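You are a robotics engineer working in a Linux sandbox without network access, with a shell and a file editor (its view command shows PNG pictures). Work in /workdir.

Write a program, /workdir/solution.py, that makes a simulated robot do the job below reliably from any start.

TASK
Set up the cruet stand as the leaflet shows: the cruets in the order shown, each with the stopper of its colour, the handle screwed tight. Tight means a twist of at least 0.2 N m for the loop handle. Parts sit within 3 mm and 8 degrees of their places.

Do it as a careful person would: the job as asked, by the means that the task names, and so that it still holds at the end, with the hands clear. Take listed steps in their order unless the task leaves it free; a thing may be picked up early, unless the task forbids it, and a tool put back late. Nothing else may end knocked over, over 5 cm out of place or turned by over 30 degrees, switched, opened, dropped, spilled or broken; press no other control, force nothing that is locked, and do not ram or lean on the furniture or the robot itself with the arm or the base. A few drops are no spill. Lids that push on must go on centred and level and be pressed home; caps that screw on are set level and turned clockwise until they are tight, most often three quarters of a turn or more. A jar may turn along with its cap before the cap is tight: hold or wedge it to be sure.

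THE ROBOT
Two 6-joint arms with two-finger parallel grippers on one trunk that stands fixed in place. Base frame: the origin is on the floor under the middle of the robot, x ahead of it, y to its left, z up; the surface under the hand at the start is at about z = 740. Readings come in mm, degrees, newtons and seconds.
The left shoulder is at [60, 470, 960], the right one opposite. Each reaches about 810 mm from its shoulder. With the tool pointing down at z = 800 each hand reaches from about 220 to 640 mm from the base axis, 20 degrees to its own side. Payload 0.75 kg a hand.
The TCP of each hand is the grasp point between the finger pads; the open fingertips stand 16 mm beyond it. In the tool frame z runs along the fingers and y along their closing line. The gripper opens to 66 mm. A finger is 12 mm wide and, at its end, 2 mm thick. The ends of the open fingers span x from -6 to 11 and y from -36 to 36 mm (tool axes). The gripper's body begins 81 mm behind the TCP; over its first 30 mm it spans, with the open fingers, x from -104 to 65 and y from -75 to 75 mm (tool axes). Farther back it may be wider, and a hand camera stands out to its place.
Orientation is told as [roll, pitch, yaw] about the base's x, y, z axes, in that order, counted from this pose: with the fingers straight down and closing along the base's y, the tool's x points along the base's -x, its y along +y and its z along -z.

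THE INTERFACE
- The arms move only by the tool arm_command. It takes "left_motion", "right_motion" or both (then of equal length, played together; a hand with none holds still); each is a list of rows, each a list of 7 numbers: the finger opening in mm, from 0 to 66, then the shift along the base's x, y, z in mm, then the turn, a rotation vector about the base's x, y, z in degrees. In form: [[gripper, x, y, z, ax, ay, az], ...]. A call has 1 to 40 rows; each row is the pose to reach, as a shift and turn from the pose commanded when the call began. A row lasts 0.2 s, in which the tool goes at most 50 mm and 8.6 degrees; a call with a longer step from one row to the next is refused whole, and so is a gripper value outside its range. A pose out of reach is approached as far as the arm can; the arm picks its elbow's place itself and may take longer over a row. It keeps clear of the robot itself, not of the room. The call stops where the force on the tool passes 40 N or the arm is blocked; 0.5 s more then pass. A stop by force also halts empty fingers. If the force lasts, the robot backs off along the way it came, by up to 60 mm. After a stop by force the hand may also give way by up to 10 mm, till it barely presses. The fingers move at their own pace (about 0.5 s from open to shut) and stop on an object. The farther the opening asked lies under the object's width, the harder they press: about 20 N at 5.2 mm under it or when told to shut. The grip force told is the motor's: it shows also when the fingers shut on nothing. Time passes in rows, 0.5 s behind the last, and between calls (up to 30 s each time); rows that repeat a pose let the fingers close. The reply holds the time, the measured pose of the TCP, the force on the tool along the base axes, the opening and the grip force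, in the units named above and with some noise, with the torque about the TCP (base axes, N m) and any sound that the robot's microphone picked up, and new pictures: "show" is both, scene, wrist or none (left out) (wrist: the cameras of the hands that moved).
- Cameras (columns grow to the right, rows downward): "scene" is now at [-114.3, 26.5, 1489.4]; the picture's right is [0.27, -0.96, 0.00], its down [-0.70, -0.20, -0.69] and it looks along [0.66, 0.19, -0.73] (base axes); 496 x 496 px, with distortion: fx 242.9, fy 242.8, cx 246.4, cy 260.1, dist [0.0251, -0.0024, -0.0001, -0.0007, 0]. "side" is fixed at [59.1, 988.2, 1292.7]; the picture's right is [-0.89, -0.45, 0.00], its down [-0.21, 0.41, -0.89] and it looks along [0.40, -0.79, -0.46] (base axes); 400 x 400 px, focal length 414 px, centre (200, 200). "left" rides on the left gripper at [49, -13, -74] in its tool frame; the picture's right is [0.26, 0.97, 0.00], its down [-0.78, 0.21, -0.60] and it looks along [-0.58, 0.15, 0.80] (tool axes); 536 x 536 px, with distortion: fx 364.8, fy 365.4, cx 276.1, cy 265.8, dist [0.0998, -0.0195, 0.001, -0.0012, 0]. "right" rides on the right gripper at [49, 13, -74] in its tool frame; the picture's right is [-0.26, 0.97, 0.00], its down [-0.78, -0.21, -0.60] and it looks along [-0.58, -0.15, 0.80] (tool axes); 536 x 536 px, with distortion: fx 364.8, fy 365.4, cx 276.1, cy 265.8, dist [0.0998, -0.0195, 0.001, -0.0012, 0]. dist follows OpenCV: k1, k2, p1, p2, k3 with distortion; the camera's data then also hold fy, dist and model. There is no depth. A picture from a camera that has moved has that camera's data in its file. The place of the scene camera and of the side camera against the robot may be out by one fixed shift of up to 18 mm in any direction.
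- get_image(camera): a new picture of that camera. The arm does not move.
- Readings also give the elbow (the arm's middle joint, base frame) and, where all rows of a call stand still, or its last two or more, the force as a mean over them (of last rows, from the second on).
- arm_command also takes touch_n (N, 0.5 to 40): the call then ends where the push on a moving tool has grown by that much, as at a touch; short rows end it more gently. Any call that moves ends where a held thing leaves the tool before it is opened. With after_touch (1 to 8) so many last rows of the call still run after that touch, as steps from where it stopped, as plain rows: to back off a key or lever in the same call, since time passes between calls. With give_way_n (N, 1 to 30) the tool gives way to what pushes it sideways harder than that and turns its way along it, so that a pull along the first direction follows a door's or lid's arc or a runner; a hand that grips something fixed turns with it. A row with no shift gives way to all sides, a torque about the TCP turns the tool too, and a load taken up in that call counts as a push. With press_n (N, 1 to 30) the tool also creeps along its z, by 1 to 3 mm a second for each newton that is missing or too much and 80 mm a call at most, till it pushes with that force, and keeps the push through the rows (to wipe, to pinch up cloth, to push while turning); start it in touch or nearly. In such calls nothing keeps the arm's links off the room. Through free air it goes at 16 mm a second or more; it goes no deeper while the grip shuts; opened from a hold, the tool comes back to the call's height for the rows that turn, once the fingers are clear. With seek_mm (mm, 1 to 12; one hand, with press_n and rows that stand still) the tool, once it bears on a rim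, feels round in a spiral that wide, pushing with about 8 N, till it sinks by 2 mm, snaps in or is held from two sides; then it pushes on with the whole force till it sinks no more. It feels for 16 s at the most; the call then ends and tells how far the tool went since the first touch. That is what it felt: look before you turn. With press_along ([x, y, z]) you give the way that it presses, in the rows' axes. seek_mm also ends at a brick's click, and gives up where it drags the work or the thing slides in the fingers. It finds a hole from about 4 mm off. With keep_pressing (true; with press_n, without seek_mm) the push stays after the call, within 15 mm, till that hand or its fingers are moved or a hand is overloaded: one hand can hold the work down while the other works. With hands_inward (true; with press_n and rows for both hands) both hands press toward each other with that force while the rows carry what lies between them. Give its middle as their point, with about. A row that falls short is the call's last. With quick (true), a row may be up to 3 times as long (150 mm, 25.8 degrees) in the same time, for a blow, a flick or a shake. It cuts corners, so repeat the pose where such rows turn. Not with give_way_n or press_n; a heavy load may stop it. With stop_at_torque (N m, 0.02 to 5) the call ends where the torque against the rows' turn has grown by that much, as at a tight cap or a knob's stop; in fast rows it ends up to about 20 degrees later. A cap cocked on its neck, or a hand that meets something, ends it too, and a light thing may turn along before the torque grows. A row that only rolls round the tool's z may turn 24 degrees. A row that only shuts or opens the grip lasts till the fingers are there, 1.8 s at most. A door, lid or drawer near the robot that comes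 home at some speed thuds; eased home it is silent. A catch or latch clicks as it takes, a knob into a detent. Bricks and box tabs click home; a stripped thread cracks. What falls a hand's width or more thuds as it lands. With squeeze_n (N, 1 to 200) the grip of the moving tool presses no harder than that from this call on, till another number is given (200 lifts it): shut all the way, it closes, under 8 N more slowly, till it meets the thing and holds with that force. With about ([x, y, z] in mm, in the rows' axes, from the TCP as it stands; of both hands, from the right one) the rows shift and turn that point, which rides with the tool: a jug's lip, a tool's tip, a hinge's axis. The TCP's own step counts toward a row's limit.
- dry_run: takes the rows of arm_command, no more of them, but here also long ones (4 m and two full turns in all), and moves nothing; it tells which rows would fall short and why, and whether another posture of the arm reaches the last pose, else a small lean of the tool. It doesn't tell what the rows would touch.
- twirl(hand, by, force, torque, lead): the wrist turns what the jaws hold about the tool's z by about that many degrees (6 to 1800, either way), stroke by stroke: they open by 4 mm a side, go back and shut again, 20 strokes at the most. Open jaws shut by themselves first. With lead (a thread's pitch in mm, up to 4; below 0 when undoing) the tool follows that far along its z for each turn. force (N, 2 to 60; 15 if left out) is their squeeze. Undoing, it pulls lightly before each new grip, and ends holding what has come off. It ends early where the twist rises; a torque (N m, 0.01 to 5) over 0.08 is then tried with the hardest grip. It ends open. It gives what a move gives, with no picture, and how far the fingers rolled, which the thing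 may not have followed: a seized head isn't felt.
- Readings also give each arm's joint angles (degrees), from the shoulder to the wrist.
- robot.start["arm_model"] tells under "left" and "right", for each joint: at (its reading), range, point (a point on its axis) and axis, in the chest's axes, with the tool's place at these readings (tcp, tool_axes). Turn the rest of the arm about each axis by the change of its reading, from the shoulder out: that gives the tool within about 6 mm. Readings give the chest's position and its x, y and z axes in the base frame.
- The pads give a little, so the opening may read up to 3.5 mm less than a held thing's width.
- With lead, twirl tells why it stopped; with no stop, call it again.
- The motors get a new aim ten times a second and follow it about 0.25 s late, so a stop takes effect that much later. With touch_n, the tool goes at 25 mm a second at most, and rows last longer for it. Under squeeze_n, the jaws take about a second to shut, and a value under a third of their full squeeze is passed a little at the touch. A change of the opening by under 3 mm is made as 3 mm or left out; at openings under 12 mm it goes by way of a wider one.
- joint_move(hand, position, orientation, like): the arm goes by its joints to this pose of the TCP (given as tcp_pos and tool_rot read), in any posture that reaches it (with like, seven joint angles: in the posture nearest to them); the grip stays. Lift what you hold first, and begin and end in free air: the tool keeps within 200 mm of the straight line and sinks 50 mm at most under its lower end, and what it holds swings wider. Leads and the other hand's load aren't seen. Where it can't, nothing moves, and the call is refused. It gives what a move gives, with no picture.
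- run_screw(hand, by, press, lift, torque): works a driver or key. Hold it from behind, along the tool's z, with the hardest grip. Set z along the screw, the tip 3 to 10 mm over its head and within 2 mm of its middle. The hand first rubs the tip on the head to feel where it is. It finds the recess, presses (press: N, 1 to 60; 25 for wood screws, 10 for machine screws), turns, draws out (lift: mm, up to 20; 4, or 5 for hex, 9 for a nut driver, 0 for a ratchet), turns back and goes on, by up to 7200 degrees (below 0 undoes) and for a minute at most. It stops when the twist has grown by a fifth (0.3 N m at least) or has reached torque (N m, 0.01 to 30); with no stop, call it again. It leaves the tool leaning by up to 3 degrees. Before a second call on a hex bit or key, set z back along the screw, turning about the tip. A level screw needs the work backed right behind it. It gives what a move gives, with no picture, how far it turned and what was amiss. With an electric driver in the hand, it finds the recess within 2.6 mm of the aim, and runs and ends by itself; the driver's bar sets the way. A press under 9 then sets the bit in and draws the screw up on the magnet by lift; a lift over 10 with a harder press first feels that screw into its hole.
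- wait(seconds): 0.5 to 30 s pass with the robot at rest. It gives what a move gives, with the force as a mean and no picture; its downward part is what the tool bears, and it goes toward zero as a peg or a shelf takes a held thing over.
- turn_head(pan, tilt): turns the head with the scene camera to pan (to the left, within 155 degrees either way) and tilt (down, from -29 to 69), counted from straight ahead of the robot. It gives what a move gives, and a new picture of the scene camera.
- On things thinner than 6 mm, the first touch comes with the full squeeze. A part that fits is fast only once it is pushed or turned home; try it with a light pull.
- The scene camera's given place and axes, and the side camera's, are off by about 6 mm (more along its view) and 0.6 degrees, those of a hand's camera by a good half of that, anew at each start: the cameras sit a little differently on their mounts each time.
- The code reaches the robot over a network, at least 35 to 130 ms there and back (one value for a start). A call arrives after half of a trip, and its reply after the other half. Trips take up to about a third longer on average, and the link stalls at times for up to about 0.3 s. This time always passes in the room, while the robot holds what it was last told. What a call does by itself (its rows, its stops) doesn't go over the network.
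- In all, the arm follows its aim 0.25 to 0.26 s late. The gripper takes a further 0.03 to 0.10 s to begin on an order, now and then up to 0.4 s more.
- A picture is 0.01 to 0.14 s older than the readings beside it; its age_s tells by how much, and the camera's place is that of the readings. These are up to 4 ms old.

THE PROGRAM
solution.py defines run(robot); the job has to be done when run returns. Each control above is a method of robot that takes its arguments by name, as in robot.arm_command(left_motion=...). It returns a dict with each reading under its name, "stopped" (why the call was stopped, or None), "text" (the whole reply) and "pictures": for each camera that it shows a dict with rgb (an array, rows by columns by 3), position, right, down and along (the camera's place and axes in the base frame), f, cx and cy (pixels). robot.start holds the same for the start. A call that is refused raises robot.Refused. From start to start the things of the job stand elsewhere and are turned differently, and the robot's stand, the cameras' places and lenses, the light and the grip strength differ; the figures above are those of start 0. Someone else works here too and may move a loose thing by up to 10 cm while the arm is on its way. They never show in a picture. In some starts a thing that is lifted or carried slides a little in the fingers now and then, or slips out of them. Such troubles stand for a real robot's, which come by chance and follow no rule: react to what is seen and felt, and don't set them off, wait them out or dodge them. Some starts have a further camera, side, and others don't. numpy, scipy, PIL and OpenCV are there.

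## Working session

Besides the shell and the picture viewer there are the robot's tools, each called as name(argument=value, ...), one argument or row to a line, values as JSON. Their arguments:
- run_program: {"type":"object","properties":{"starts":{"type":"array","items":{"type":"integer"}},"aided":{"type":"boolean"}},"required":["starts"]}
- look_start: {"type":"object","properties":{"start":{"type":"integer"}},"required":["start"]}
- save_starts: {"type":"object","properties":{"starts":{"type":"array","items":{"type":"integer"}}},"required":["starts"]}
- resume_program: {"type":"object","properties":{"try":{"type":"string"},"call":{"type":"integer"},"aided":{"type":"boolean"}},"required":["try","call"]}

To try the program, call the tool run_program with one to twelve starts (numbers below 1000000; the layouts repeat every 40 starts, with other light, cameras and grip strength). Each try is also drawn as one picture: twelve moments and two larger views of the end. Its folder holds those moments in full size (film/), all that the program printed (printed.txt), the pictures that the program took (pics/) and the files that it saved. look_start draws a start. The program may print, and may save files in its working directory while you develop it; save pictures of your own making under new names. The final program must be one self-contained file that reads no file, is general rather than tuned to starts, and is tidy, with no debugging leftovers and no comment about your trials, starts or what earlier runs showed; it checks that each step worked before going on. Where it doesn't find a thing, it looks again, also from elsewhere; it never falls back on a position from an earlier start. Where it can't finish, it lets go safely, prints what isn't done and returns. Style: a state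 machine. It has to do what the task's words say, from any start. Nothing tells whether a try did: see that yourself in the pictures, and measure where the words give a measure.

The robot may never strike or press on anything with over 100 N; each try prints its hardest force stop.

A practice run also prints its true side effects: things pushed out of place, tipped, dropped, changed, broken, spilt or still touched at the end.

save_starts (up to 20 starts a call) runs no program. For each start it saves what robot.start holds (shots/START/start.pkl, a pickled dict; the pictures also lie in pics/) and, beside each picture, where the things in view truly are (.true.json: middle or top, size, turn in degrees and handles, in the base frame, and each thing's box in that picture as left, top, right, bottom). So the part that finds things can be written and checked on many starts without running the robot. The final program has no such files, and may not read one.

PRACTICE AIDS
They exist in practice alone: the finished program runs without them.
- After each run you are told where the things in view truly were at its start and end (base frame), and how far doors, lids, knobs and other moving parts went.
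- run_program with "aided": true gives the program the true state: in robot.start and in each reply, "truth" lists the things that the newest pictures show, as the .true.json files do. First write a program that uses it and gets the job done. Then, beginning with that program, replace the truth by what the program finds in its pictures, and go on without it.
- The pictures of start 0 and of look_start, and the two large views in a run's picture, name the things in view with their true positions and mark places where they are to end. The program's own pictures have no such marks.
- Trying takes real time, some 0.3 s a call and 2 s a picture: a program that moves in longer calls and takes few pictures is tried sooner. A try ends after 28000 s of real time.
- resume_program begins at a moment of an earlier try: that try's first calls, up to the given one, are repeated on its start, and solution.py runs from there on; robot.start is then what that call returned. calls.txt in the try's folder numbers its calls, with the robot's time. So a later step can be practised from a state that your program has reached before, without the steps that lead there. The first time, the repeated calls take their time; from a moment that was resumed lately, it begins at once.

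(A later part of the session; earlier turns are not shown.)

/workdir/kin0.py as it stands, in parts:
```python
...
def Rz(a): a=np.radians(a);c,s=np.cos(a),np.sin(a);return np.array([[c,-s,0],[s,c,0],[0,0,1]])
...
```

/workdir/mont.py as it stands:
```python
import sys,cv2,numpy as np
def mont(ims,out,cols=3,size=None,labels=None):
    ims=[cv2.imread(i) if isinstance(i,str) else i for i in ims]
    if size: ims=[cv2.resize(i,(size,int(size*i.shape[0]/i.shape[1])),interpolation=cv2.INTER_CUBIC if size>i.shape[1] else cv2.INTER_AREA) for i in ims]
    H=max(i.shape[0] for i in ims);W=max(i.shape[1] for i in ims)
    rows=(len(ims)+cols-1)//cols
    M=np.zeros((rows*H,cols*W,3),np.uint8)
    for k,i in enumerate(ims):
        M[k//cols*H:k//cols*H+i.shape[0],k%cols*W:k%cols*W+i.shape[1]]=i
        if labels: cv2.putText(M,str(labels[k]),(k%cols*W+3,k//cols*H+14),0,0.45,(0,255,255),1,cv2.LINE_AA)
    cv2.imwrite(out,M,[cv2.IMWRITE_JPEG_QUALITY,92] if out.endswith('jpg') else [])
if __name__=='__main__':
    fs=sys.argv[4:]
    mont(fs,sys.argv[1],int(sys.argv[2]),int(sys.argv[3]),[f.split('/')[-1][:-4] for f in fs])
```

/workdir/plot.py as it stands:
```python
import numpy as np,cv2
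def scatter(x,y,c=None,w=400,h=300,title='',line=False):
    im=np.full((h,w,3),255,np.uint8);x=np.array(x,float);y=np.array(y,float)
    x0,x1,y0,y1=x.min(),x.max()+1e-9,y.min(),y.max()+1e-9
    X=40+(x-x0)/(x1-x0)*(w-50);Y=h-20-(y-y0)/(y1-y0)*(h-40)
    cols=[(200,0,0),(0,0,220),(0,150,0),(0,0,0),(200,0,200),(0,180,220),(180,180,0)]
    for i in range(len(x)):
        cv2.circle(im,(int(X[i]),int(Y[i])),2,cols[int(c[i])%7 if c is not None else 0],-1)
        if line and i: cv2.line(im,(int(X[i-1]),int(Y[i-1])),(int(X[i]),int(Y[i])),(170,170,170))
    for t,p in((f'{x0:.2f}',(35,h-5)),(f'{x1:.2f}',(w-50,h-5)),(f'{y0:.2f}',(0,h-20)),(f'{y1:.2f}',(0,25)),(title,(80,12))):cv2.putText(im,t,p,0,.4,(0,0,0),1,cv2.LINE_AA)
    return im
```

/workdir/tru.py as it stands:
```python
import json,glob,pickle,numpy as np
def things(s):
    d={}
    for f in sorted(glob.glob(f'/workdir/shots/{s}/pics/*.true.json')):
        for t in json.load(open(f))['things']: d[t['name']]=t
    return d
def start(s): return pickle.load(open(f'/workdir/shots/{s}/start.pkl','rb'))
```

View /workdir/runs/005_start2/film.png

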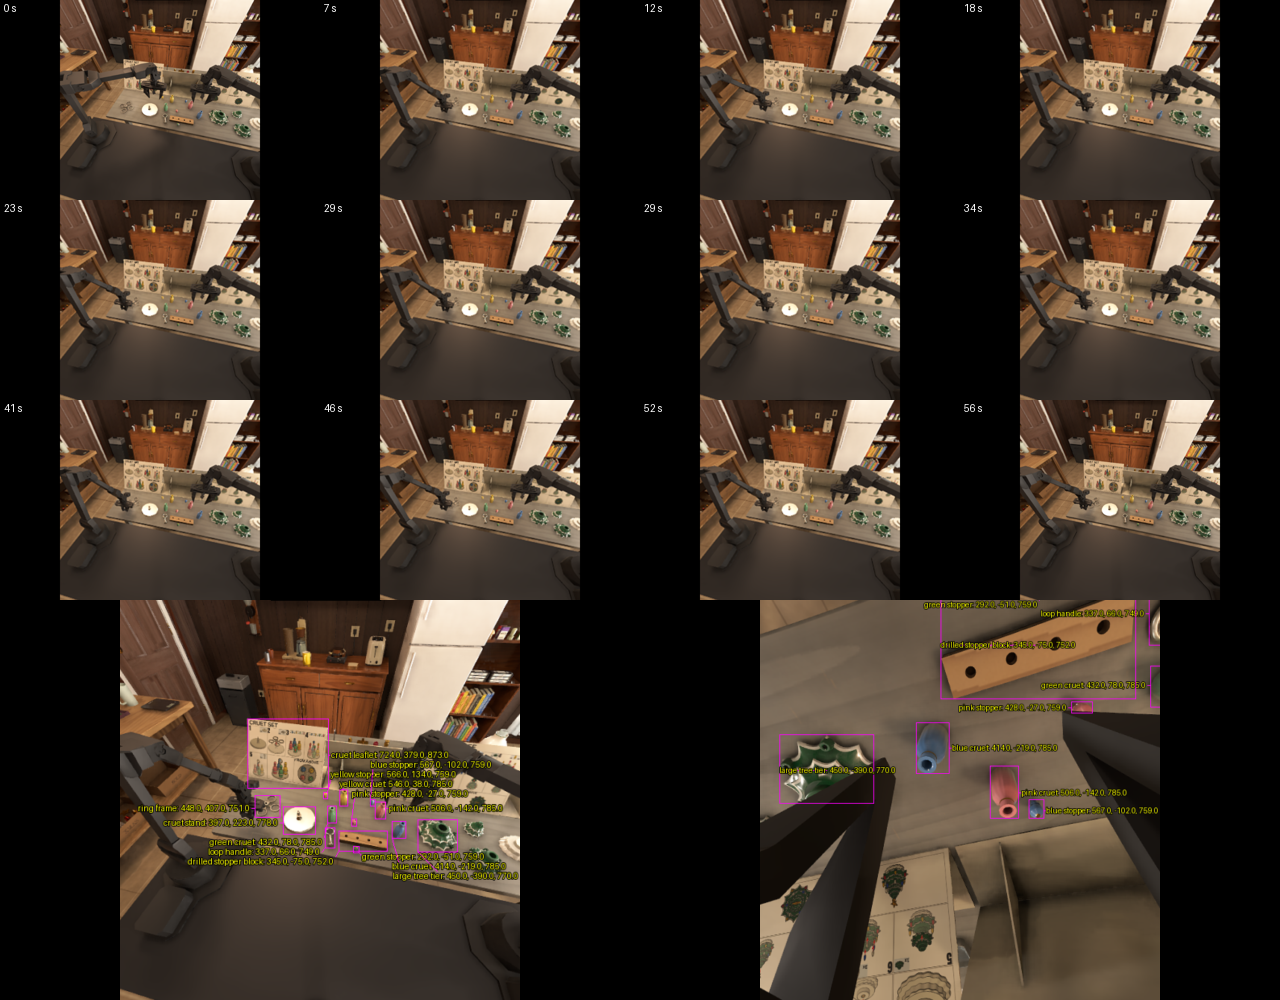

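```bash
cd /workdir; mkdir -p src; cat > src/a_geom.py <<'E'
import itertools

import cv2
import numpy as np
from scipy import ndimage
from scipy.optimize import least_squares
from scipy.spatial.transform import Rotation

# ---------------------------------------------------------------- geometry

UP = np.array([0.0, 0.0, 1.0])
TOOL_DOWN = np.diag([-1.0, 1.0, -1.0])


def unit(v):
    v = np.asarray(v, float)
    return v / np.maximum(np.linalg.norm(v, axis=-1, keepdims=True), 1e-12)


def norm(v):
    return float(np.linalg.norm(v))


def wrap(angle, period=360.0):
    return (angle + period / 2) % period - period / 2


def rot(vector):
    """Rotation matrix of a rotation vector in degrees."""
    return cv2.Rodrigues(np.radians(np.asarray(vector, float)))[0]


def rotvec(matrix):
    return Rotation.from_matrix(matrix).as_rotvec(degrees=True)


def rot_axis(index, angle):
    c, s = np.cos(np.radians(angle)), np.sin(np.radians(angle))
    i, j = (index + 1) % 3, (index + 2) % 3
    matrix = np.eye(3)
    matrix[i, i], matrix[i, j], matrix[j, i], matrix[j, j] = c, -s, s, c
    return matrix


def swing(a, b):
    """The least rotation that takes direction a to direction b."""
    axis = np.cross(unit(a), unit(b))
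    return rot(unit(axis) * np.degrees(np.arctan2(norm(axis), unit(a) @ unit(b))))


def angle_between(a, b):
    return float(np.degrees(np.arccos(np.clip(unit(a) @ unit(b), -1, 1))))


def heading(v):
    return float(np.degrees(np.arctan2(v[1], v[0])))


def direction(angle):
    return rot_axis(2, angle)[:, 0]


class Pose:
    """A rigid placement: rotation R and position p."""

    def __init__(self, p=(0, 0, 0), R=None):
        self.p = np.array(p, float)
        self.R = np.eye(3) if R is None else np.array(R, float)

    def __matmul__(self, other):
        return Pose(self.p + self.R @ other.p, self.R @ other.R)

    def __call__(self, points):
        return np.asarray(points, float) @ self.R.T + self.p

    @property
    def axis(self):
        return self.R[:, 2]

    def inverse(self):
        return Pose(-self.R.T @ self.p, self.R.T)

    def shifted(self, shift):
        return Pose(self.p + shift, self.R)

    def raised(self, height):
        return self.shifted(UP * height)

    def turned(self, turn, about=None):
        about = self.p if about is None else about
        return Pose(about + turn @ (self.p - about), turn @ self.R)

    def toward(self, other, share):
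        return Pose(self.p + share * (other.p - self.p), rot(share * rotvec(other.R @ self.R.T)) @ self.R)


def tool_axes(yaw, tilt=0.0):
    """Fingers down, closing line level, leaning by tilt so that they point along the heading yaw."""
    return rot_axis(2, yaw) @ rot_axis(1, -tilt) @ TOOL_DOWN


# ---------------------------------------------------------------- kinematics

UPPER_ARM = np.array([60.0, 0.0, 300.0])
FOREARM, HAND = 300.0, 199.7
FLANGE_TO_TOOL = np.array([[0.0, 0, 1], [0, 1, 0], [-1, 0, 0]])
JOINT_LOW = np.array([-175.0, -104, 2, -175, -105, -175])
JOINT_HIGH = np.array([175.0, 70, 178, 175, 126, 175])


class Chain:
    """The six joints of one arm."""

    def __init__(self, side):
        self.sign = -1.0 if side == "left" else 1.0
        self.shoulder = np.array([60.0, -470.0 * self.sign, 960.0])

    def links(self, q):
        """Each joint's point and axis, and the tool's pose."""
        R1 = rot_axis(2, self.sign * q[0])
        R2 = R1 @ rot_axis(1, q[1])
        R3 = R2 @ rot_axis(1, q[2] - 90)
        R5 = R3 @ rot_axis(0, self.sign * q[3]) @ rot_axis(1, q[4])
        R6 = R5 @ rot_axis(0, self.sign * q[5])
        elbow = self.shoulder + R2 @ UPPER_ARM
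        wrist = elbow + R3[:, 0] * FOREARM
        points = np.array([self.shoulder, self.shoulder, elbow, wrist, wrist, wrist])
        axes = np.array([self.sign * UP, R1[:, 1], R1[:, 1], self.sign * R3[:, 0], R5[:, 1], self.sign * R5[:, 0]])
        return points, axes, Pose(wrist + R6[:, 0] * HAND, R6 @ FLANGE_TO_TOOL)

    def forward(self, q):
        return self.links(q)[2]

    def inverse(self, pose, near=None):
        """Joint angles for a tool pose (wrist bent forward, or as in near); None out of reach."""
        d = pose.p - HAND * pose.axis - self.shoulder
        radius, span, upper = np.hypot(d[0], d[1]), norm(d), norm(UPPER_ARM)
        if not 60 < span < upper + FOREARM - 0.05:
            return None
        lift = np.arccos((upper ** 2 + span ** 2 - FOREARM ** 2) / (2 * upper * span))
        bend = np.arccos((upper ** 2 + FOREARM ** 2 - span ** 2) / (2 * upper * FOREARM))
        offset = np.degrees(np.arctan2(UPPER_ARM[0], UPPER_ARM[2]))
        q = np.zeros(6)
        q[0] = self.sign * heading(d)
        q[1] = 90 - np.degrees(np.arctan2(d[2], radius) + lift) - offset
        q[2] = 180 - np.degrees(bend) + offset
        M = (rot_axis(2, self.sign * q[0]) @ rot_axis(1, q[1] + q[2] - 90)).T @ pose.R @ FLANGE_TO_TOOL.T
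        q[3] = self.sign * np.degrees(np.arctan2(M[1, 0], -M[2, 0]))
        q[4] = np.degrees(np.arccos(np.clip(M[0, 0], -1, 1)))
        q[5] = self.sign * np.degrees(np.arctan2(M[0, 1], M[0, 2]))
        if near is None:
            return q
        options = [q, q * [1, 1, 1, 1, -1, 1] + [0, 0, 0, 180, 0, 180]]
        return min((near + wrap(o - near) for o in options), key=lambda o: norm(o - near))
E
cat > exp_motion.py <<'E'
import pickle
class Arm:
    def __init__(s,robot,side,log):
        s.robot,s.side,s.chain,s.log=robot,side,Chain(side),log
        s.slack=np.zeros(6); s.grip=66.; s.read(robot.start)
    def read(s,r):
        s.reply=r
        s.pose=Pose(r[s.side+'_tcp_pos'],Rotation.from_euler('xyz',r[s.side+'_tool_rot'],degrees=True).as_matrix()@TOOL_DOWN)
        qr=np.array(r[s.side+'_joint angles'])[[0,1,3,4,5,6]]
        q=s.chain.inverse(s.pose,qr); s.q=qr if q is None or abs(q-qr).max()>0.5 else q
    def half(s,q):
        pts,ax,T=s.chain.links(q); r=np.hypot(*(pts[3]-pts[0])[:2])
        return np.array([0.12,0.5*(0.2+r/240),0.2,0.3,0.35,0.05])
    def follow(s,qs,tag='',**k):
        c0=s.chain.forward(s.q+s.slack); rows=[]; sl=s.slack.copy(); prev=s.q; last=c0; cs=[]
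        for q in qs:
            h=s.half(q); d=q-prev; prev=q
            w=np.clip(abs(d)/0.06,0,1)
            sl=np.clip(sl+w*(np.sign(d)*h-sl),-h,h)
            c=s.chain.forward(q+sl)
            n=int(max(1,np.ceil(norm(c.p-last.p)/48),np.ceil(norm(rotvec(c.R@last.R.T))/8.3)))
            for i in range(1,n+1):
                m=last.toward(c,i/n); rows.append([float(s.grip),*map(float,m.p-c0.p),*map(float,rotvec(m.R@c0.R.T))])
            last=c
        q0=s.q.copy(); s0=s.slack.copy()
        r=s.robot.arm_command(**{s.side+'_motion':rows},**k); s.read(r)
        s.slack=np.clip(q+sl-s.q,-s.half(s.q),s.half(s.q))
        s.log.append(dict(side=s.side,tag=tag,q0=q0,s0=s0,qt=q,sl=sl,q=s.q.copy(),r=r,n=len(rows)))
        return r
    def go(s,T,tag='',step=35,tol=0.6,it=4,**k):
        qt=s.chain.inverse(T,s.q); assert qt is not None,tag
        n=int(np.ceil(max(norm(T.p-s.pose.p)/step,abs(qt-s.q).max()/7)))+2
        u=np.linspace(0,1,n+1)[1:]; u=1-(1-u)**1.6
        s.follow([s.q+(qt-s.q)*a for a in u],tag+'.go')
        for i in range(it):
            if norm(s.pose.p-T.p)<tol: break
            s.follow([qt,qt],tag+'.fix%d'%i)
    def shot(s,tag=''):
        r=s.robot.get_image(camera=s.side); s.log.append(dict(side=s.side,tag=tag+'.img',q=s.q.copy(),r=r,pose=(s.pose.p,s.pose.R),w=s.reply[s.side+'_gripper_width']))
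        return r
    def look(s,t,dist,yaw,tilt=0,tag='',up=0.2):
        R=tool_axes(yaw,tilt); sy=s.chain.sign
        c=np.array([49,13*sy,-74.]); a=unit(np.array([-0.58,-0.15*sy,0.8])-up*np.array([-0.78,-0.21*sy,-0.6]))
        s.go(Pose(np.array(t)-R@(c+a*dist),R),tag,it=2,tol=1.5); s.shot(tag)
    def up(s,z): s.go(Pose([*s.pose.p[:2],z],s.pose.R),'up',it=0)
    def setgrip(s,g,**k):
        s.grip=g; return s.follow([s.q]*4,'grip',**k)
E
cat src/a_geom.py exp_motion.py > solution.py; cat >> solution.py <<'E'
def run(robot):
    log=[]; L=Arm(robot,'left',log); Rr=Arm(robot,'right',log); rng=np.random.default_rng(0)
    try:
        Rr.go(Pose([300,-400,1000],tool_axes(0)),it=0); L.go(Pose([300,400,1000],tool_axes(0)),it=0)
        for A,s in((L,1),(Rr,-1)):
            for r,tilt in((330,0),(450,10),(560,10),(660,30)):
                az=-35*s; T=Pose(A.chain.shoulder+direction(az)*r-UP*70,tool_axes(az,tilt))
                A.go(T,'big%d'%r,it=5,tol=0.4)
                for i in range(6):
                    T=T.shifted(rng.normal(0,[2,2,2] if i<4 else [1,1,10])); A.go(T,'small%d'%r,it=5,tol=0.4)
            A.go(Pose([300,400*s,1000],tool_axes(0)),it=0)
    finally: pickle.dump(log,open('log.pkl','wb'))
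E
```

```text
(no output)
```

run_program(
  starts=[7],
)

```text
start 7: the program ran to its end; ended at 328 s after 316 calls; force stops 0; side effects: none; picture: runs/006_start7/film.png
truly, at the start (base frame, mm): cruet stand middle [554.0, 195.0, 778.0], turned -81.0 degrees; ring frame middle [436.0, 415.0, 751.0], turned 168.0 degrees; pink cruet middle [309.0, 80.0, 785.0], turned -28.0 degrees; pink stopper middle [336.0, -110.0, 759.0], turned -45.0 degrees; green cruet middle [487.0, -131.0, 785.0], turned 29.0 degrees; green stopper middle [342.0, -265.0, 759.0], turned 78.0 degrees; yellow cruet middle [602.0, -68.0, 785.0], turned -53.0 degrees; yellow stopper middle [389.0, 135.0, 759.0], turned 83.0 degrees; blue cruet middle [519.0, -221.0, 785.0], turned -111.0 degrees; blue stopper middle [527.0, 35.0, 759.0], turned 89.0 degrees; loop handle middle [604.0, 34.0, 749.0], turned 11.0 degrees; drilled stopper block middle [395.0, -75.0, 752.0], turned -90.0 degrees; large tree tier middle [500.0, -390.0, 770.0], turned -79.0 degrees
truly, at the end (base frame, mm): cruet stand middle [554.0, 195.0, 778.0], turned -81.0 degrees; ring frame middle [436.0, 415.0, 751.0], turned 168.0 degrees; pink cruet middle [309.0, 80.0, 785.0], turned -28.0 degrees; pink stopper middle [336.0, -110.0, 759.0], turned -45.0 degrees; green cruet middle [487.0, -131.0, 785.0], turned 29.0 degrees; green stopper middle [342.0, -265.0, 759.0], turned 78.0 degrees; yellow cruet middle [602.0, -68.0, 785.0], turned -53.0 degrees; yellow stopper middle [389.0, 135.0, 759.0], turned 83.0 degrees; blue cruet middle [519.0, -221.0, 785.0], turned -111.0 degrees; blue stopper middle [527.0, 35.0, 759.0], turned 89.0 degrees; loop handle middle [604.0,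 34.0, 749.0], turned 11.0 degrees; medium tree tier middle [410.0, -550.0, 769.0], turned -79.0 degrees; large tree tier middle [500.0, -390.0, 770.0], turned -79.0 degrees; pointed tree top middle [560.0, -550.0, 771.0], turned -79.0 degrees; drilled stopper block middle [395.0, -75.0, 752.0], turned -90.0 degrees
```

```bash
cd /workdir; python3 -c "
import sys;sys.path.insert(0,'src')
from a_geom import *
import pickle
np.set_printoptions(suppress=True,linewidth=190,precision=2)
log=pickle.load(open('runs/006_start7/log.pkl','rb'))
line=''
for e in log:
    ch=Chain(e['side']); d=ch.forward(e['q']).p-ch.forward(e['qt']).p
    if e['tag'].endswith('go'): print(line); line=e['side'][0]+e['tag'][:-3]+' '
    line+='%.1f '%norm(d)
for e in log[75:100]:
    ch=Chain(e['side']); d=ch.forward(e['q']).p-ch.forward(e['qt']).p
    print(e['tag'][-5:],'want',e['qt']-e['q0'],'dslack',e['sl']-e['s0'],'got',e['q']-e['q0'],d.round(1))
" | awk 'NR<=60{printf "%s | ",$0; if(NR%4==0)print ""; next}{print}'
```

```text
 | r 4.0  | l 6.3  | lbig330 5.2 2.0 0.4  | 
lsmall330 0.3  | lsmall330 1.4 1.6 2.7 0.9 1.3 1.7  | lsmall330 1.1 0.8 0.7 1.9 0.6 1.5  | lsmall330 0.7 1.2 0.4 1.5 0.6 0.5  | 
lsmall330 2.9 1.5 2.0 1.6 1.3 1.2  | lsmall330 3.4 1.0 3.3 2.1 0.6 2.2  | lbig450 4.7 2.0 2.3 1.3 1.3 1.4  | lsmall450 1.9 2.4 2.0 0.9 0.9 1.7  | 
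lsmall450 4.3 1.4 2.2 1.9 0.9 1.8  | lsmall450 4.3 1.3 1.4 1.5 0.9 1.1  | lsmall450 0.5 0.5 1.9 0.9 0.6 1.2  | lsmall450 1.7 1.0 0.7 0.7 1.2 1.1  | 
lsmall450 3.6 0.9 2.2 2.0 1.7 2.4  | lbig560 7.8 6.3 1.7 0.4  | lsmall560 1.7 1.8 0.7 1.5 0.5 0.5  | lsmall560 2.8 0.9 2.2 1.6 2.6 0.9  | 
lsmall560 1.5 0.6 2.7 2.4 1.9 1.1  | lsmall560 0.9 1.8 1.4 1.4 0.9 1.1  | lsmall560 2.8 5.1 6.0 3.1 4.0 0.8  | lsmall560 2.8 3.5 2.8 1.9 1.2 1.8  | 
lbig660 4.7 2.2 2.2 2.8 1.1 1.1  | lsmall660 3.3 1.1 3.8 5.0 1.0 3.2  | lsmall660 4.5 2.4 1.7 2.6 1.3 1.2  | lsmall660 3.1 1.3 2.3 1.1 1.0 1.0  | 
lsmall660 0.7 1.3 4.1 1.7 1.7 1.1  | lsmall660 2.4 3.7 1.6 2.5 0.4  | lsmall660 5.0 1.9 2.4 1.1 2.9 2.1  | l 21.2  | 
rbig330 5.6 1.0 0.5 1.1 1.1 1.5  | rsmall330 3.9 0.1  | rsmall330 1.9 2.8 0.8 1.7 1.3 1.2  | rsmall330 1.7 1.3 0.9 0.8 0.7 1.0  | 
rsmall330 3.3 1.2 1.0 1.2 1.0 1.3  | rsmall330 3.2 0.8 2.1 2.8 1.1 1.2  | rsmall330 4.7 0.8 2.7 2.2 2.1 1.7  | rbig450 7.5 2.4 2.2 2.5 1.1 0.6  | 
rsmall450 1.9 0.8 2.0 0.4 0.4  | rsmall450 1.7 1.2 0.3  | rsmall450 1.6 0.9 3.0 1.7 2.1 3.0  | rsmall450 0.7 0.5 1.1 1.1 1.1 0.7  | 
rsmall450 1.6 1.4 1.8 3.1 1.2 1.7  | rsmall450 3.8 0.7 1.1 1.5 0.8 1.2  | rbig560 6.4 2.1 1.7 2.4 2.6 2.2  | rsmall560 2.0 2.5 1.6 1.0 0.7 0.7  | 
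rsmall560 0.2  | rsmall560 2.0 1.1 1.6 3.8 1.8 2.5  | rsmall560 2.6 0.8 1.6 1.4 2.2 1.5  | rsmall560 3.0 3.9 4.4 3.2 4.3 1.2  | 
rsmall560 3.6 1.8 1.8 0.5 3.4 1.8  | rbig660 8.2 3.9 3.6 1.6 1.8 1.0  | rsmall660 1.7 1.0 1.3 2.1 2.1 3.3  | rsmall660 4.6 1.9 3.6 3.3 0.6 6.1  | 
rsmall660 4.3 2.6 2.9 2.5 1.0 0.7  | rsmall660 3.4 1.6 1.8 4.8 0.8 0.3  | rsmall660 1.6 0.5 1.7 0.8 1.1 2.0  | rsmall660 0.9 2.4 2.8 1.0 1.2 1.5  | 
.fix2 want [ 0.04  0.21 -0.02  0.45  0.02 -0.04] dslack [ 0.    1.73 -0.14  0.15  0.   -0.04] got [ 0.02 -0.04 -0.02  0.66  0.36  0.01] [-1.   0.2  1.7]
.fix3 want [ 0.02  0.25  0.   -0.21 -0.35 -0.05] dslack [ 0.    0.    0.   -0.39 -0.35  0.  ] got [ 0.05  0.07 -0.08 -0.34 -0.1   0.05] [-0.1  0.3  1.6]
.fix4 want [-0.02  0.18  0.08  0.13 -0.25 -0.1 ] dslack [-0.08  0.    0.08  0.47  0.    0.  ] got [ 0.07  0.04  0.08  0.19 -0.72  0.15] [ 0.9 -1.7  1.3]
60.go want [  0.15  20.31 -33.91  -0.12  14.19   0.03] dslack [ 0.19  0.22 -0.4  -0.49  0.23  0.04] got [  0.16  20.99 -33.69  -0.41  13.9   -0.04] [-0.2  1.2 -7.7]
.fix0 want [-0.01 -0.68 -0.22  0.29  0.3   0.07] dslack [-0.03 -1.71  0.    0.25  0.    0.  ] got [ 0.07  0.05 -0.37  0.3   0.22  0.05] [-0.4 -0.7 -6.2]
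.fix1 want [-0.08 -0.73  0.16 -0.    0.07  0.02] dslack [-0.11  0.    0.24 -0.03  0.    0.  ] got [ 0.02 -0.57  0.14 -0.    0.04  0.02] [-0.5 -0.8 -1.4]
.fix2 want [-0.1  -0.16  0.02 -0.    0.04  0.  ] dslack [ 0.  0.  0. -0.  0.  0.] got [-0.07 -0.11 -0.06  0.01  0.07 -0.07] [-0.  -0.4 -0. ]
60.go want [ 0.07 -0.34  0.3  -0.03  0.04  0.19] dslack [ 0.2   0.    0.   -0.25  0.02  0.  ] got [-0.02 -0.32  0.07  0.    0.05 -0.02] [1.3 0.1 1.1]
.fix0 want [ 0.09 -0.02  0.23 -0.04 -0.01  0.2 ] dslack [ 0.    0.    0.   -0.16 -0.15  0.  ] got [-0.   -0.04  0.04  0.    0.01 -0.  ] [1.2 0.2 1.3]
.fix1 want [ 0.1   0.02  0.2  -0.04 -0.02  0.21] dslack [ 0.    0.89  0.   -0.04 -0.16  0.  ] got [ 0.16  0.02  0.08 -0.34  0.1   0.2 ] [0.3 0.2 0.6]
.fix2 want [-0.07  0.    0.12  0.3  -0.12  0.01] dslack [-0.17  0.08  0.    0.27 -0.21  0.  ] got [ 0.01  0.04  0.11  0.5  -0.05  0.6 ] [-1.  -1.  -0.4]
.fix3 want [-0.08 -0.04  0.01 -0.2  -0.07 -0.59] dslack [ 0.   -0.62  0.   -0.4   0.    0.  ] got [-0.01 -0.06  0.11 -0.54 -0.25 -0.39] [ 0.4  0.3 -0.3]
.fix4 want [-0.07  0.02 -0.1   0.34  0.18 -0.2 ] dslack [ 0.    0.74 -0.3   0.26  0.52  0.  ] got [-0.08  0.01 -0.05  0.31  0.25 -0.6 ] [-0.2  0.5 -0.2]
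60.go want [ 0.05  0.75 -1.96  0.02  1.11  0.44] dslack [0.15 1.27 0.   0.   0.06 0.  ] got [ 0.    0.48 -1.27  0.03  0.98  0.38] [-1.7  1.8 -1.3]
.fix0 want [ 0.05  0.26 -0.69 -0.01  0.13  0.05] dslack [ 0.02  0.    0.   -0.1   0.    0.  ] got [-0.01  0.64 -1.34 -0.02  0.71  0.1 ] [ 0.8  0.2 -0.3]
.fix1 want [ 0.06 -0.37  0.65  0.01 -0.58 -0.04] dslack [ 0.   -2.03  0.    0.01 -0.12 -0.04] got [ 0.07 -0.08  0.19 -0.02 -0.71  0.08] [ 1.8 -1.3 -0.2]
.fix2 want [-0.01 -0.3   0.46  0.02  0.13 -0.12] dslack [-0.05  0.    0.    0.03  0.57  0.  ] got [ 0.01 -0.32  0.73  0.2  -0.01  0.03] [-1.  -0.2 -1.2]
.fix3 want [-0.02  0.02 -0.27 -0.18  0.14 -0.15] dslack [-0.05  0.94 -0.13 -0.38  0.    0.  ] got [ 0.02 -0.07 -0.03 -0.24  0.6  -0.38] [-2.2  1.3 -0.7]
.fix4 want [-0.04  0.09 -0.24  0.06 -0.46  0.23] dslack [-0.05  1.34  0.    0.54 -0.24  0.  ] got [-0.07  0.07 -0.16  0.21 -0.31 -0.05] [-0.8  0.3 -0.3]
60.go want [-0.28  0.3  -0.68 -0.09  0.18 -0.04] dslack [-0.04  0.    0.   -0.41  0.7  -0.06] got [-0.23 -0.04 -0.05 -0.32 -0.1   0.09] [-1.1  1.  -0. ]
.fix0 want [-0.05  0.34 -0.63  0.23  0.28 -0.14] dslack [0.   0.   0.   0.33 0.   0.  ] got [-0.19  0.43 -0.92  0.66  0.69 -0.33] [-0.2  0.   0.6]
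.fix1 want [ 0.13 -0.09  0.29 -0.44 -0.41  0.19] dslack [ 0.11 -2.32  0.11 -0.16 -0.29  0.  ] got [-0.01  0.09 -0.22 -0.71 -0.07  0.06] [2.1 1.3 1. ]
.fix2 want [ 0.14 -0.18  0.52  0.28 -0.33  0.13] dslack [0.   0.   0.   0.32 0.   0.  ] got [ 0.06 -0.09  0.22  0.49 -0.63  0.07] [ 1.9 -1.2  1. ]
.fix3 want [ 0.08 -0.09  0.29 -0.21  0.3   0.06] dslack [ 0.    0.    0.   -0.39  0.4   0.  ] got [ 0.15  0.03  0.26 -0.33  0.71  0.17] [-1.3  0.6 -1.2]
.fix4 want [-0.06 -0.12  0.03  0.12 -0.41 -0.11] dslack [-0.18  0.    0.    0.48 -0.29  0.  ] got [ 0.01 -0.14  0.19  0.2  -0.65  0.04] [-0.5 -0.9 -0.5]
```

```bash
cd /workdir; cat src/a_geom.py exp_motion.py > solution.py; cat >> solution.py <<'E'
def run(robot):
    log=[]; L=Arm(robot,'left',log); Rr=Arm(robot,'right',log); D=[]
    try:
        Rr.go(Pose([300,-400,1000],tool_axes(0)),it=0)
        A=L; T=Pose(A.chain.shoulder+direction(-45)*560-UP*70,tool_axes(-45,10)); A.go(T,it=1)
        qc=A.q+A.slack
        def step(q,tag,n=1):
            nonlocal qc
            a=A.chain.forward(qc); b=A.chain.forward(q); qc=q
            r=robot.arm_command(left_motion=[[66.,*map(float,b.p-a.p),*map(float,rotvec(b.R@a.R.T))]]*n); A.read(r)
            D.append((tag,qc.copy(),A.q.copy(),A.pose.p.copy(),b.p.copy(),r['left_force'],r['left_moment'],r['clock']))
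        for j,d,n in((0,.06,14),(1,.25,16),(2,.1,20),(3,.1,16),(4,.1,20),(5,.1,12)):
            for s in(1,-1):
                for i in range(n): step(qc+np.eye(6)[j]*d*s,j,2)
    finally: pickle.dump(D,open('D.pkl','wb'))
E
```

```text
(no output)
```

run_program(
  starts=[7],
)

```text
start 7: the program ran to its end; ended at 194 s after 199 calls; force stops 0; side effects: none; picture: runs/007_start7/film.png
truly, at the start (base frame, mm): cruet stand middle [554.0, 195.0, 778.0], turned -81.0 degrees; ring frame middle [436.0, 415.0, 751.0], turned 168.0 degrees; pink cruet middle [309.0, 80.0, 785.0], turned -28.0 degrees; pink stopper middle [336.0, -110.0, 759.0], turned -45.0 degrees; green cruet middle [487.0, -131.0, 785.0], turned 29.0 degrees; green stopper middle [342.0, -265.0, 759.0], turned 78.0 degrees; yellow cruet middle [602.0, -68.0, 785.0], turned -53.0 degrees; yellow stopper middle [389.0, 135.0, 759.0], turned 83.0 degrees; blue cruet middle [519.0, -221.0, 785.0], turned -111.0 degrees; blue stopper middle [527.0, 35.0, 759.0], turned 89.0 degrees; loop handle middle [604.0, 34.0, 749.0], turned 11.0 degrees; drilled stopper block middle [395.0, -75.0, 752.0], turned -90.0 degrees; large tree tier middle [500.0, -390.0, 770.0], turned -79.0 degrees
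truly, at the end (base frame, mm): cruet stand middle [554.0, 195.0, 778.0], turned -81.0 degrees; ring frame middle [436.0, 415.0, 751.0], turned 168.0 degrees; pink cruet middle [309.0, 80.0, 785.0], turned -28.0 degrees; pink stopper middle [336.0, -110.0, 759.0], turned -45.0 degrees; green cruet middle [487.0, -131.0, 785.0], turned 29.0 degrees; green stopper middle [342.0, -265.0, 759.0], turned 78.0 degrees; yellow cruet middle [602.0, -68.0, 785.0], turned -53.0 degrees; yellow stopper middle [389.0, 135.0, 759.0], turned 83.0 degrees; blue cruet middle [519.0, -221.0, 785.0], turned -111.0 degrees; blue stopper middle [527.0, 35.0, 759.0], turned 89.0 degrees; loop handle middle [604.0, 34.0, 749.0], turned 11.0 degrees; drilled stopper block middle [395.0, -75.0, 752.0], turned -90.0 degrees; medium tree tier middle [410.0, -550.0, 769.0], turned -79.0 degrees; large tree tier middle [500.0, -390.0, 770.0], turned -79.0 degrees; candelabra leaflet middle [776.0, -49.0, 873.0], turned 90.0 degrees; pointed tree top middle [560.0, -550.0, 771.0], turned -79.0 degrees
```

```bash
cd /workdir; python3 -c "
import pickle,glob
from plot import *;from mont import mont
D=pickle.load(open(sorted(glob.glob('runs/*/D.pkl'))[-1],'rb'))
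ims=[]
for j in range(6):
    d=[x for x in D if x[0]==j]; ims.append(scatter([x[1][j] for x in d],[x[2][j] for x in d],[i>=len(d)/2 for i in range(len(d))],300,260,str(j),True))
for j in range(6): ims.append(scatter(range(len(D)),[x[2][j]-x[1][j] for x in D],[x[0] for x in D],300,260,'e%d'%j,True))
mont(ims,'v/a.png',6)
"
```

```text
(no output)
```

View /workdir/v/a.png

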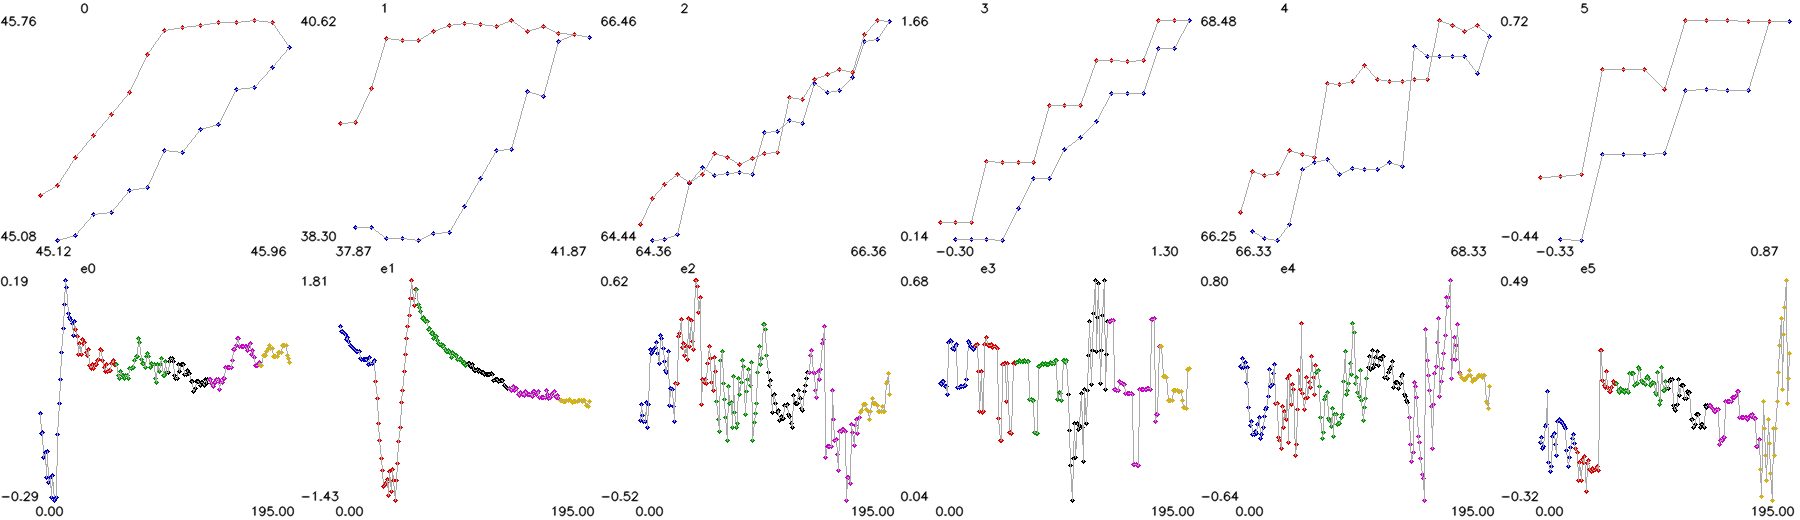

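```bash
cd /workdir; python3 -c "
import pickle,glob,sys
sys.path.insert(0,'src')
from a_geom import *
from plot import *;from mont import mont
D=pickle.load(open(sorted(glob.glob('runs/*/D.pkl'))[-1],'rb'))
ch=Chain('left');ims=[];E=[]
for x in D:
    q=x[1].copy();q[:2]=x[2][:2];a=ch.forward(q);b=ch.forward(x[2]);Rz=rot_axis(2,45)
    E.append(np.r_[Rz@(b.p-a.p),Rz@rotvec(b.R@a.R.T),Rz@x[5]])
E=np.array(E)
for j in range(9): ims.append(scatter(range(len(D)),E[:,j],[x[0] for x in D],600,230,'e%d'%j,True))
mont(ims,'v/a.png',3)
"
```

```text
(no output)
```

View /workdir/v/a.png

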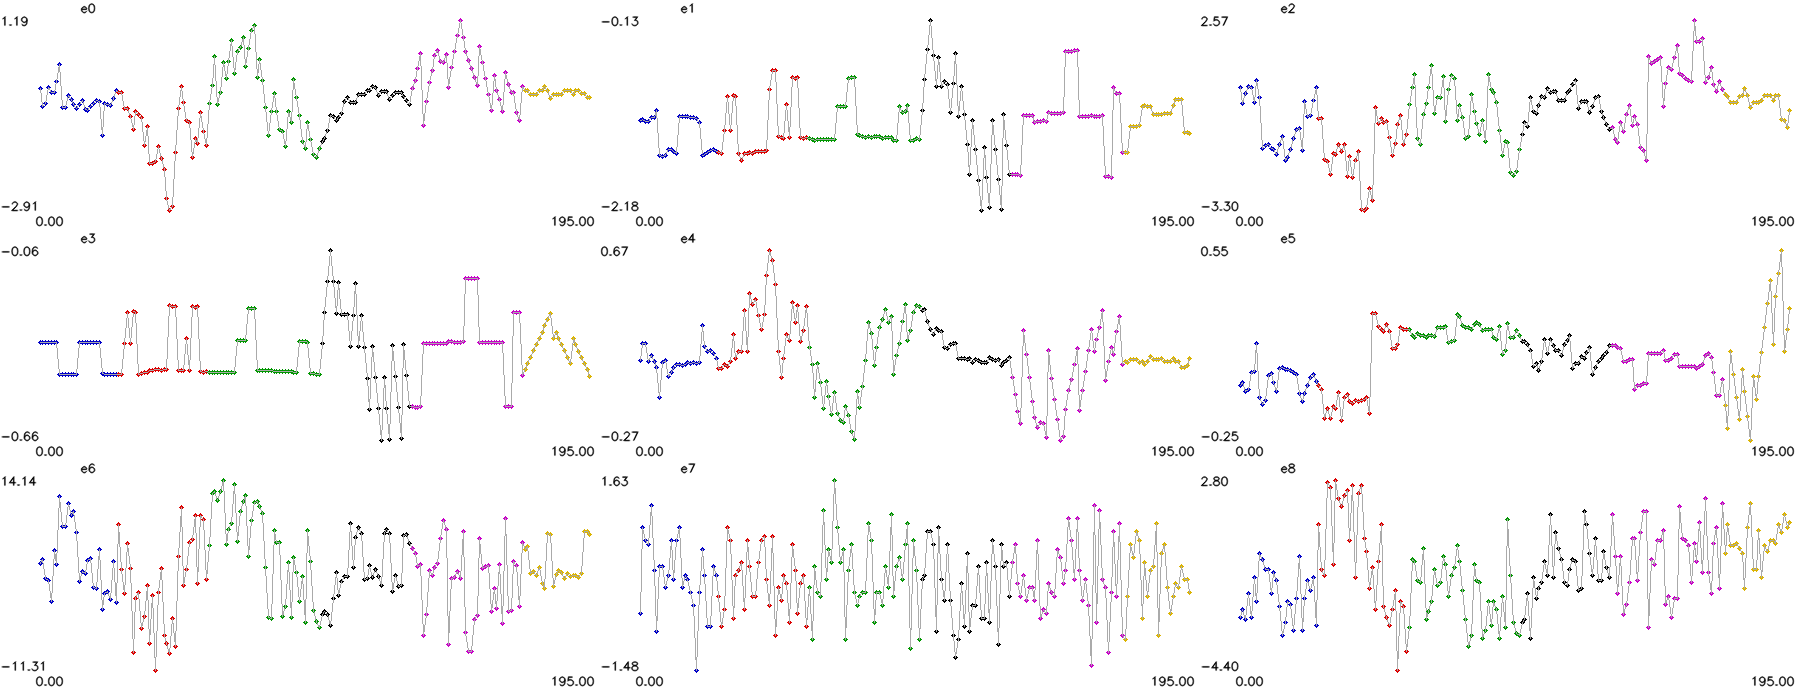

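```bash
cd /workdir
cat src/a_geom.py exp_motion.py > solution.py; cat >> solution.py <<'E'
def run(robot):
    log=[]; L=Arm(robot,'left',log); Rr=Arm(robot,'right',log)
    def tr(n):
        for e in log[::-1]+[dict(r=robot.start)]:
            for t in e['r'].get('truth',[]):
                if t['name']==n: return np.array(t['centre'])
    try:
        Rr.go(Pose([300,-400,1000],tool_axes(0)),it=0)
        for yaw,tilt,d in((-45,0,170),(-45,25,130),(-45,45,140),(-25,48,130),(-70,48,135)):
            L.look(tr('cruet stand')+[0,0,10],d,yaw,tilt,'stand',up=.12)
        L.up(900)
        for yaw,tilt,d in((0,0,260),(0,-20,170),(0,-15,130),(0,15,150),(0,35,170),(20,42,170)):
            L.look(tr('ring frame'),d,yaw,tilt,'frame')
        L.up(950)
        for yaw,tilt,d in((-20,0,260),(-20,-20,150),(-20,10,140),(30,10,140),(-70,10,140),(10,30,150)):
            L.look(tr('loop handle'),d,yaw,tilt,'handle')
        L.up(950)
        for yaw,tilt,d in((-40,0,260),(-40,-10,130),(-40,20,130),(-40,40,140)):
            L.look(tr('pink stopper')+[0,0,5],d,yaw,tilt,'stopper',up=.12)
        L.up(950)
        for yaw,tilt,d in((-40,0,260),(-40,10,190),(-40,40,170),(-40,52,170)):
            L.look(tr('blue cruet')+[0,0,10],d,yaw,tilt,'cruet',up=.05)
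        L.up(1000)
        for g in(50,38,21,10,0):
            L.setgrip(g); L.shot('fingers')
    finally: pickle.dump(log,open('log.pkl','wb'))
E
python3 -c "
from tru import *
for n,t in things(12).items(): print(n,t['centre'],t['yaw'],t['tilt'])"
```

```text
cruet stand [496.0, 236.0, 778.0] 36.0 0
ring frame [507.0, 446.0, 751.0] 168.0 0
pink cruet [320.0, -248.0, 785.0] 18.0 0
pink stopper [354.0, 198.0, 759.0] 27.0 0
green cruet [580.0, -224.0, 785.0] 93.0 0
green stopper [442.0, 5.0, 759.0] -172.0 0
yellow cruet [472.0, 71.0, 785.0] 94.0 0
yellow stopper [292.0, 66.0, 759.0] 103.0 0
blue cruet [498.0, -65.0, 785.0] 48.0 0
blue stopper [439.0, -199.0, 759.0] -116.0 0
loop handle [350.0, 411.0, 749.0] 87.0 96
drilled stopper block [345.0, -75.0, 752.0] -90.0 0
large tree tier [450.0, -390.0, 770.0] -79.0 0
candelabra leaflet [726.0, -49.0, 873.0] 90.0 0
```

run_program(
  starts=[12],
  aided=true,
)

```text
start 12: the program crashed; ended at 106 s after 85 calls; force stops 0; side effects: none; picture: runs/008_start12/film.png
truly, at the start (base frame, mm): cruet stand middle [496.0, 236.0, 778.0], turned 36.0 degrees; ring frame middle [507.0, 446.0, 751.0], turned 168.0 degrees; pink cruet middle [320.0, -248.0, 785.0], turned 18.0 degrees; pink stopper middle [354.0, 198.0, 759.0], turned 27.0 degrees; green cruet middle [580.0, -224.0, 785.0], turned 93.0 degrees; green stopper middle [442.0, 5.0, 759.0], turned -172.0 degrees; yellow cruet middle [472.0, 71.0, 785.0], turned 94.0 degrees; yellow stopper middle [292.0, 66.0, 759.0], turned 103.0 degrees; blue cruet middle [498.0, -65.0, 785.0], turned 48.0 degrees; blue stopper middle [439.0, -199.0, 759.0], turned -116.0 degrees; loop handle middle [350.0, 411.0, 749.0], turned 87.0 degrees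; drilled stopper block middle [345.0, -75.0, 752.0], turned -90.0 degrees; large tree tier middle [450.0, -390.0, 770.0], turned -79.0 degrees; candelabra leaflet middle [726.0, -49.0, 873.0], turned 90.0 degrees
truly, at the end (base frame, mm): cruet stand middle [496.0, 236.0, 778.0], turned 36.0 degrees; ring frame middle [507.0, 446.0, 751.0], turned 168.0 degrees; pink cruet middle [320.0, -248.0, 785.0], turned 18.0 degrees; pink stopper middle [288.0, 140.0, 751.0], turned -51.0 degrees; green cruet middle [580.0, -224.0, 785.0], turned 93.0 degrees; green stopper middle [442.0, 5.0, 759.0], turned -172.0 degrees; yellow cruet middle [472.0, 71.0, 785.0], turned 94.0 degrees; yellow stopper middle [292.0, 66.0, 759.0], turned 103.0 degrees; blue cruet middle [498.0, -65.0, 785.0], turned 48.0 degrees; blue stopper middle [439.0, -199.0, 759.0], turned -116.0 degrees; loop handle middle [350.0, 411.0, 749.0], turned 87.0 degrees; large tree tier middle [450.0, -390.0, 770.0], turned -79.0 degrees; medium tree tier middle [360.0, -550.0, 769.0], turned -79.0 degrees; drilled stopper block middle [345.0, -75.0, 752.0], turned -90.0 degrees; pointed tree top middle [510.0, -550.0, 771.0], turned -79.0 degrees
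Traceback (most recent call last):
  File "solution.py", line 223, in run
    L.look(tr('blue cruet')+[0,0,10],d,yaw,tilt,'cruet',up=.05)
    ~~~~~~^^^^^^^^^^^^^^^^^^^^^^^^^^^^^^^^^^^^^^^^^^^^^^^^^^^^^
  File "solution.py", line 198, in look
    s.go(Pose(np.array(t)-R@(c+a*dist),R),tag,it=2,tol=1.5); s.shot(tag)
    ~~~~^^^^^^^^^^^^^^^^^^^^^^^^^^^^^^^^^^^^^^^^^^^^^^^^^^^
  File "solution.py", line 185, in go
    qt=s.chain.inverse(T,s.q); assert qt is not None,tag
                                      ^^^^^^^^^^^^^^
AssertionError: cruet
```

```bash
cd /workdir; cat > lg.py <<'E'
import pickle,sys,glob,numpy as np,cv2
sys.path.insert(0,'/workdir/src')
from mont import mont
np.set_printoptions(suppress=True,linewidth=190,precision=2)
def rundir(n): return glob.glob('/workdir/runs/%03d_*'%n)[0]
def load(n): return pickle.load(open(rundir(n)+'/log.pkl','rb'))
def shots(n): return [e for e in load(n) if e['tag'].endswith('.img')]
def img(e): return e['r']['pictures'][e['side']]['rgb'][...,::-1].copy()
def gam(im,g=0.6): return (255*(im/255.)**g).astype(np.uint8)
E
python3 -c "
from lg import *
S=shots(8)
mont([img(e) for e in S],'v/a.jpg',6,300,[str(i)+e['tag'] for i,e in enumerate(S)])
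def crop(i,x,y,r): return cv2.resize(gam(img(S[i]))[y-r:y+r,x-r:x+r],(600,600),interpolation=cv2.INTER_CUBIC)
"
```

```text
(no output)
```

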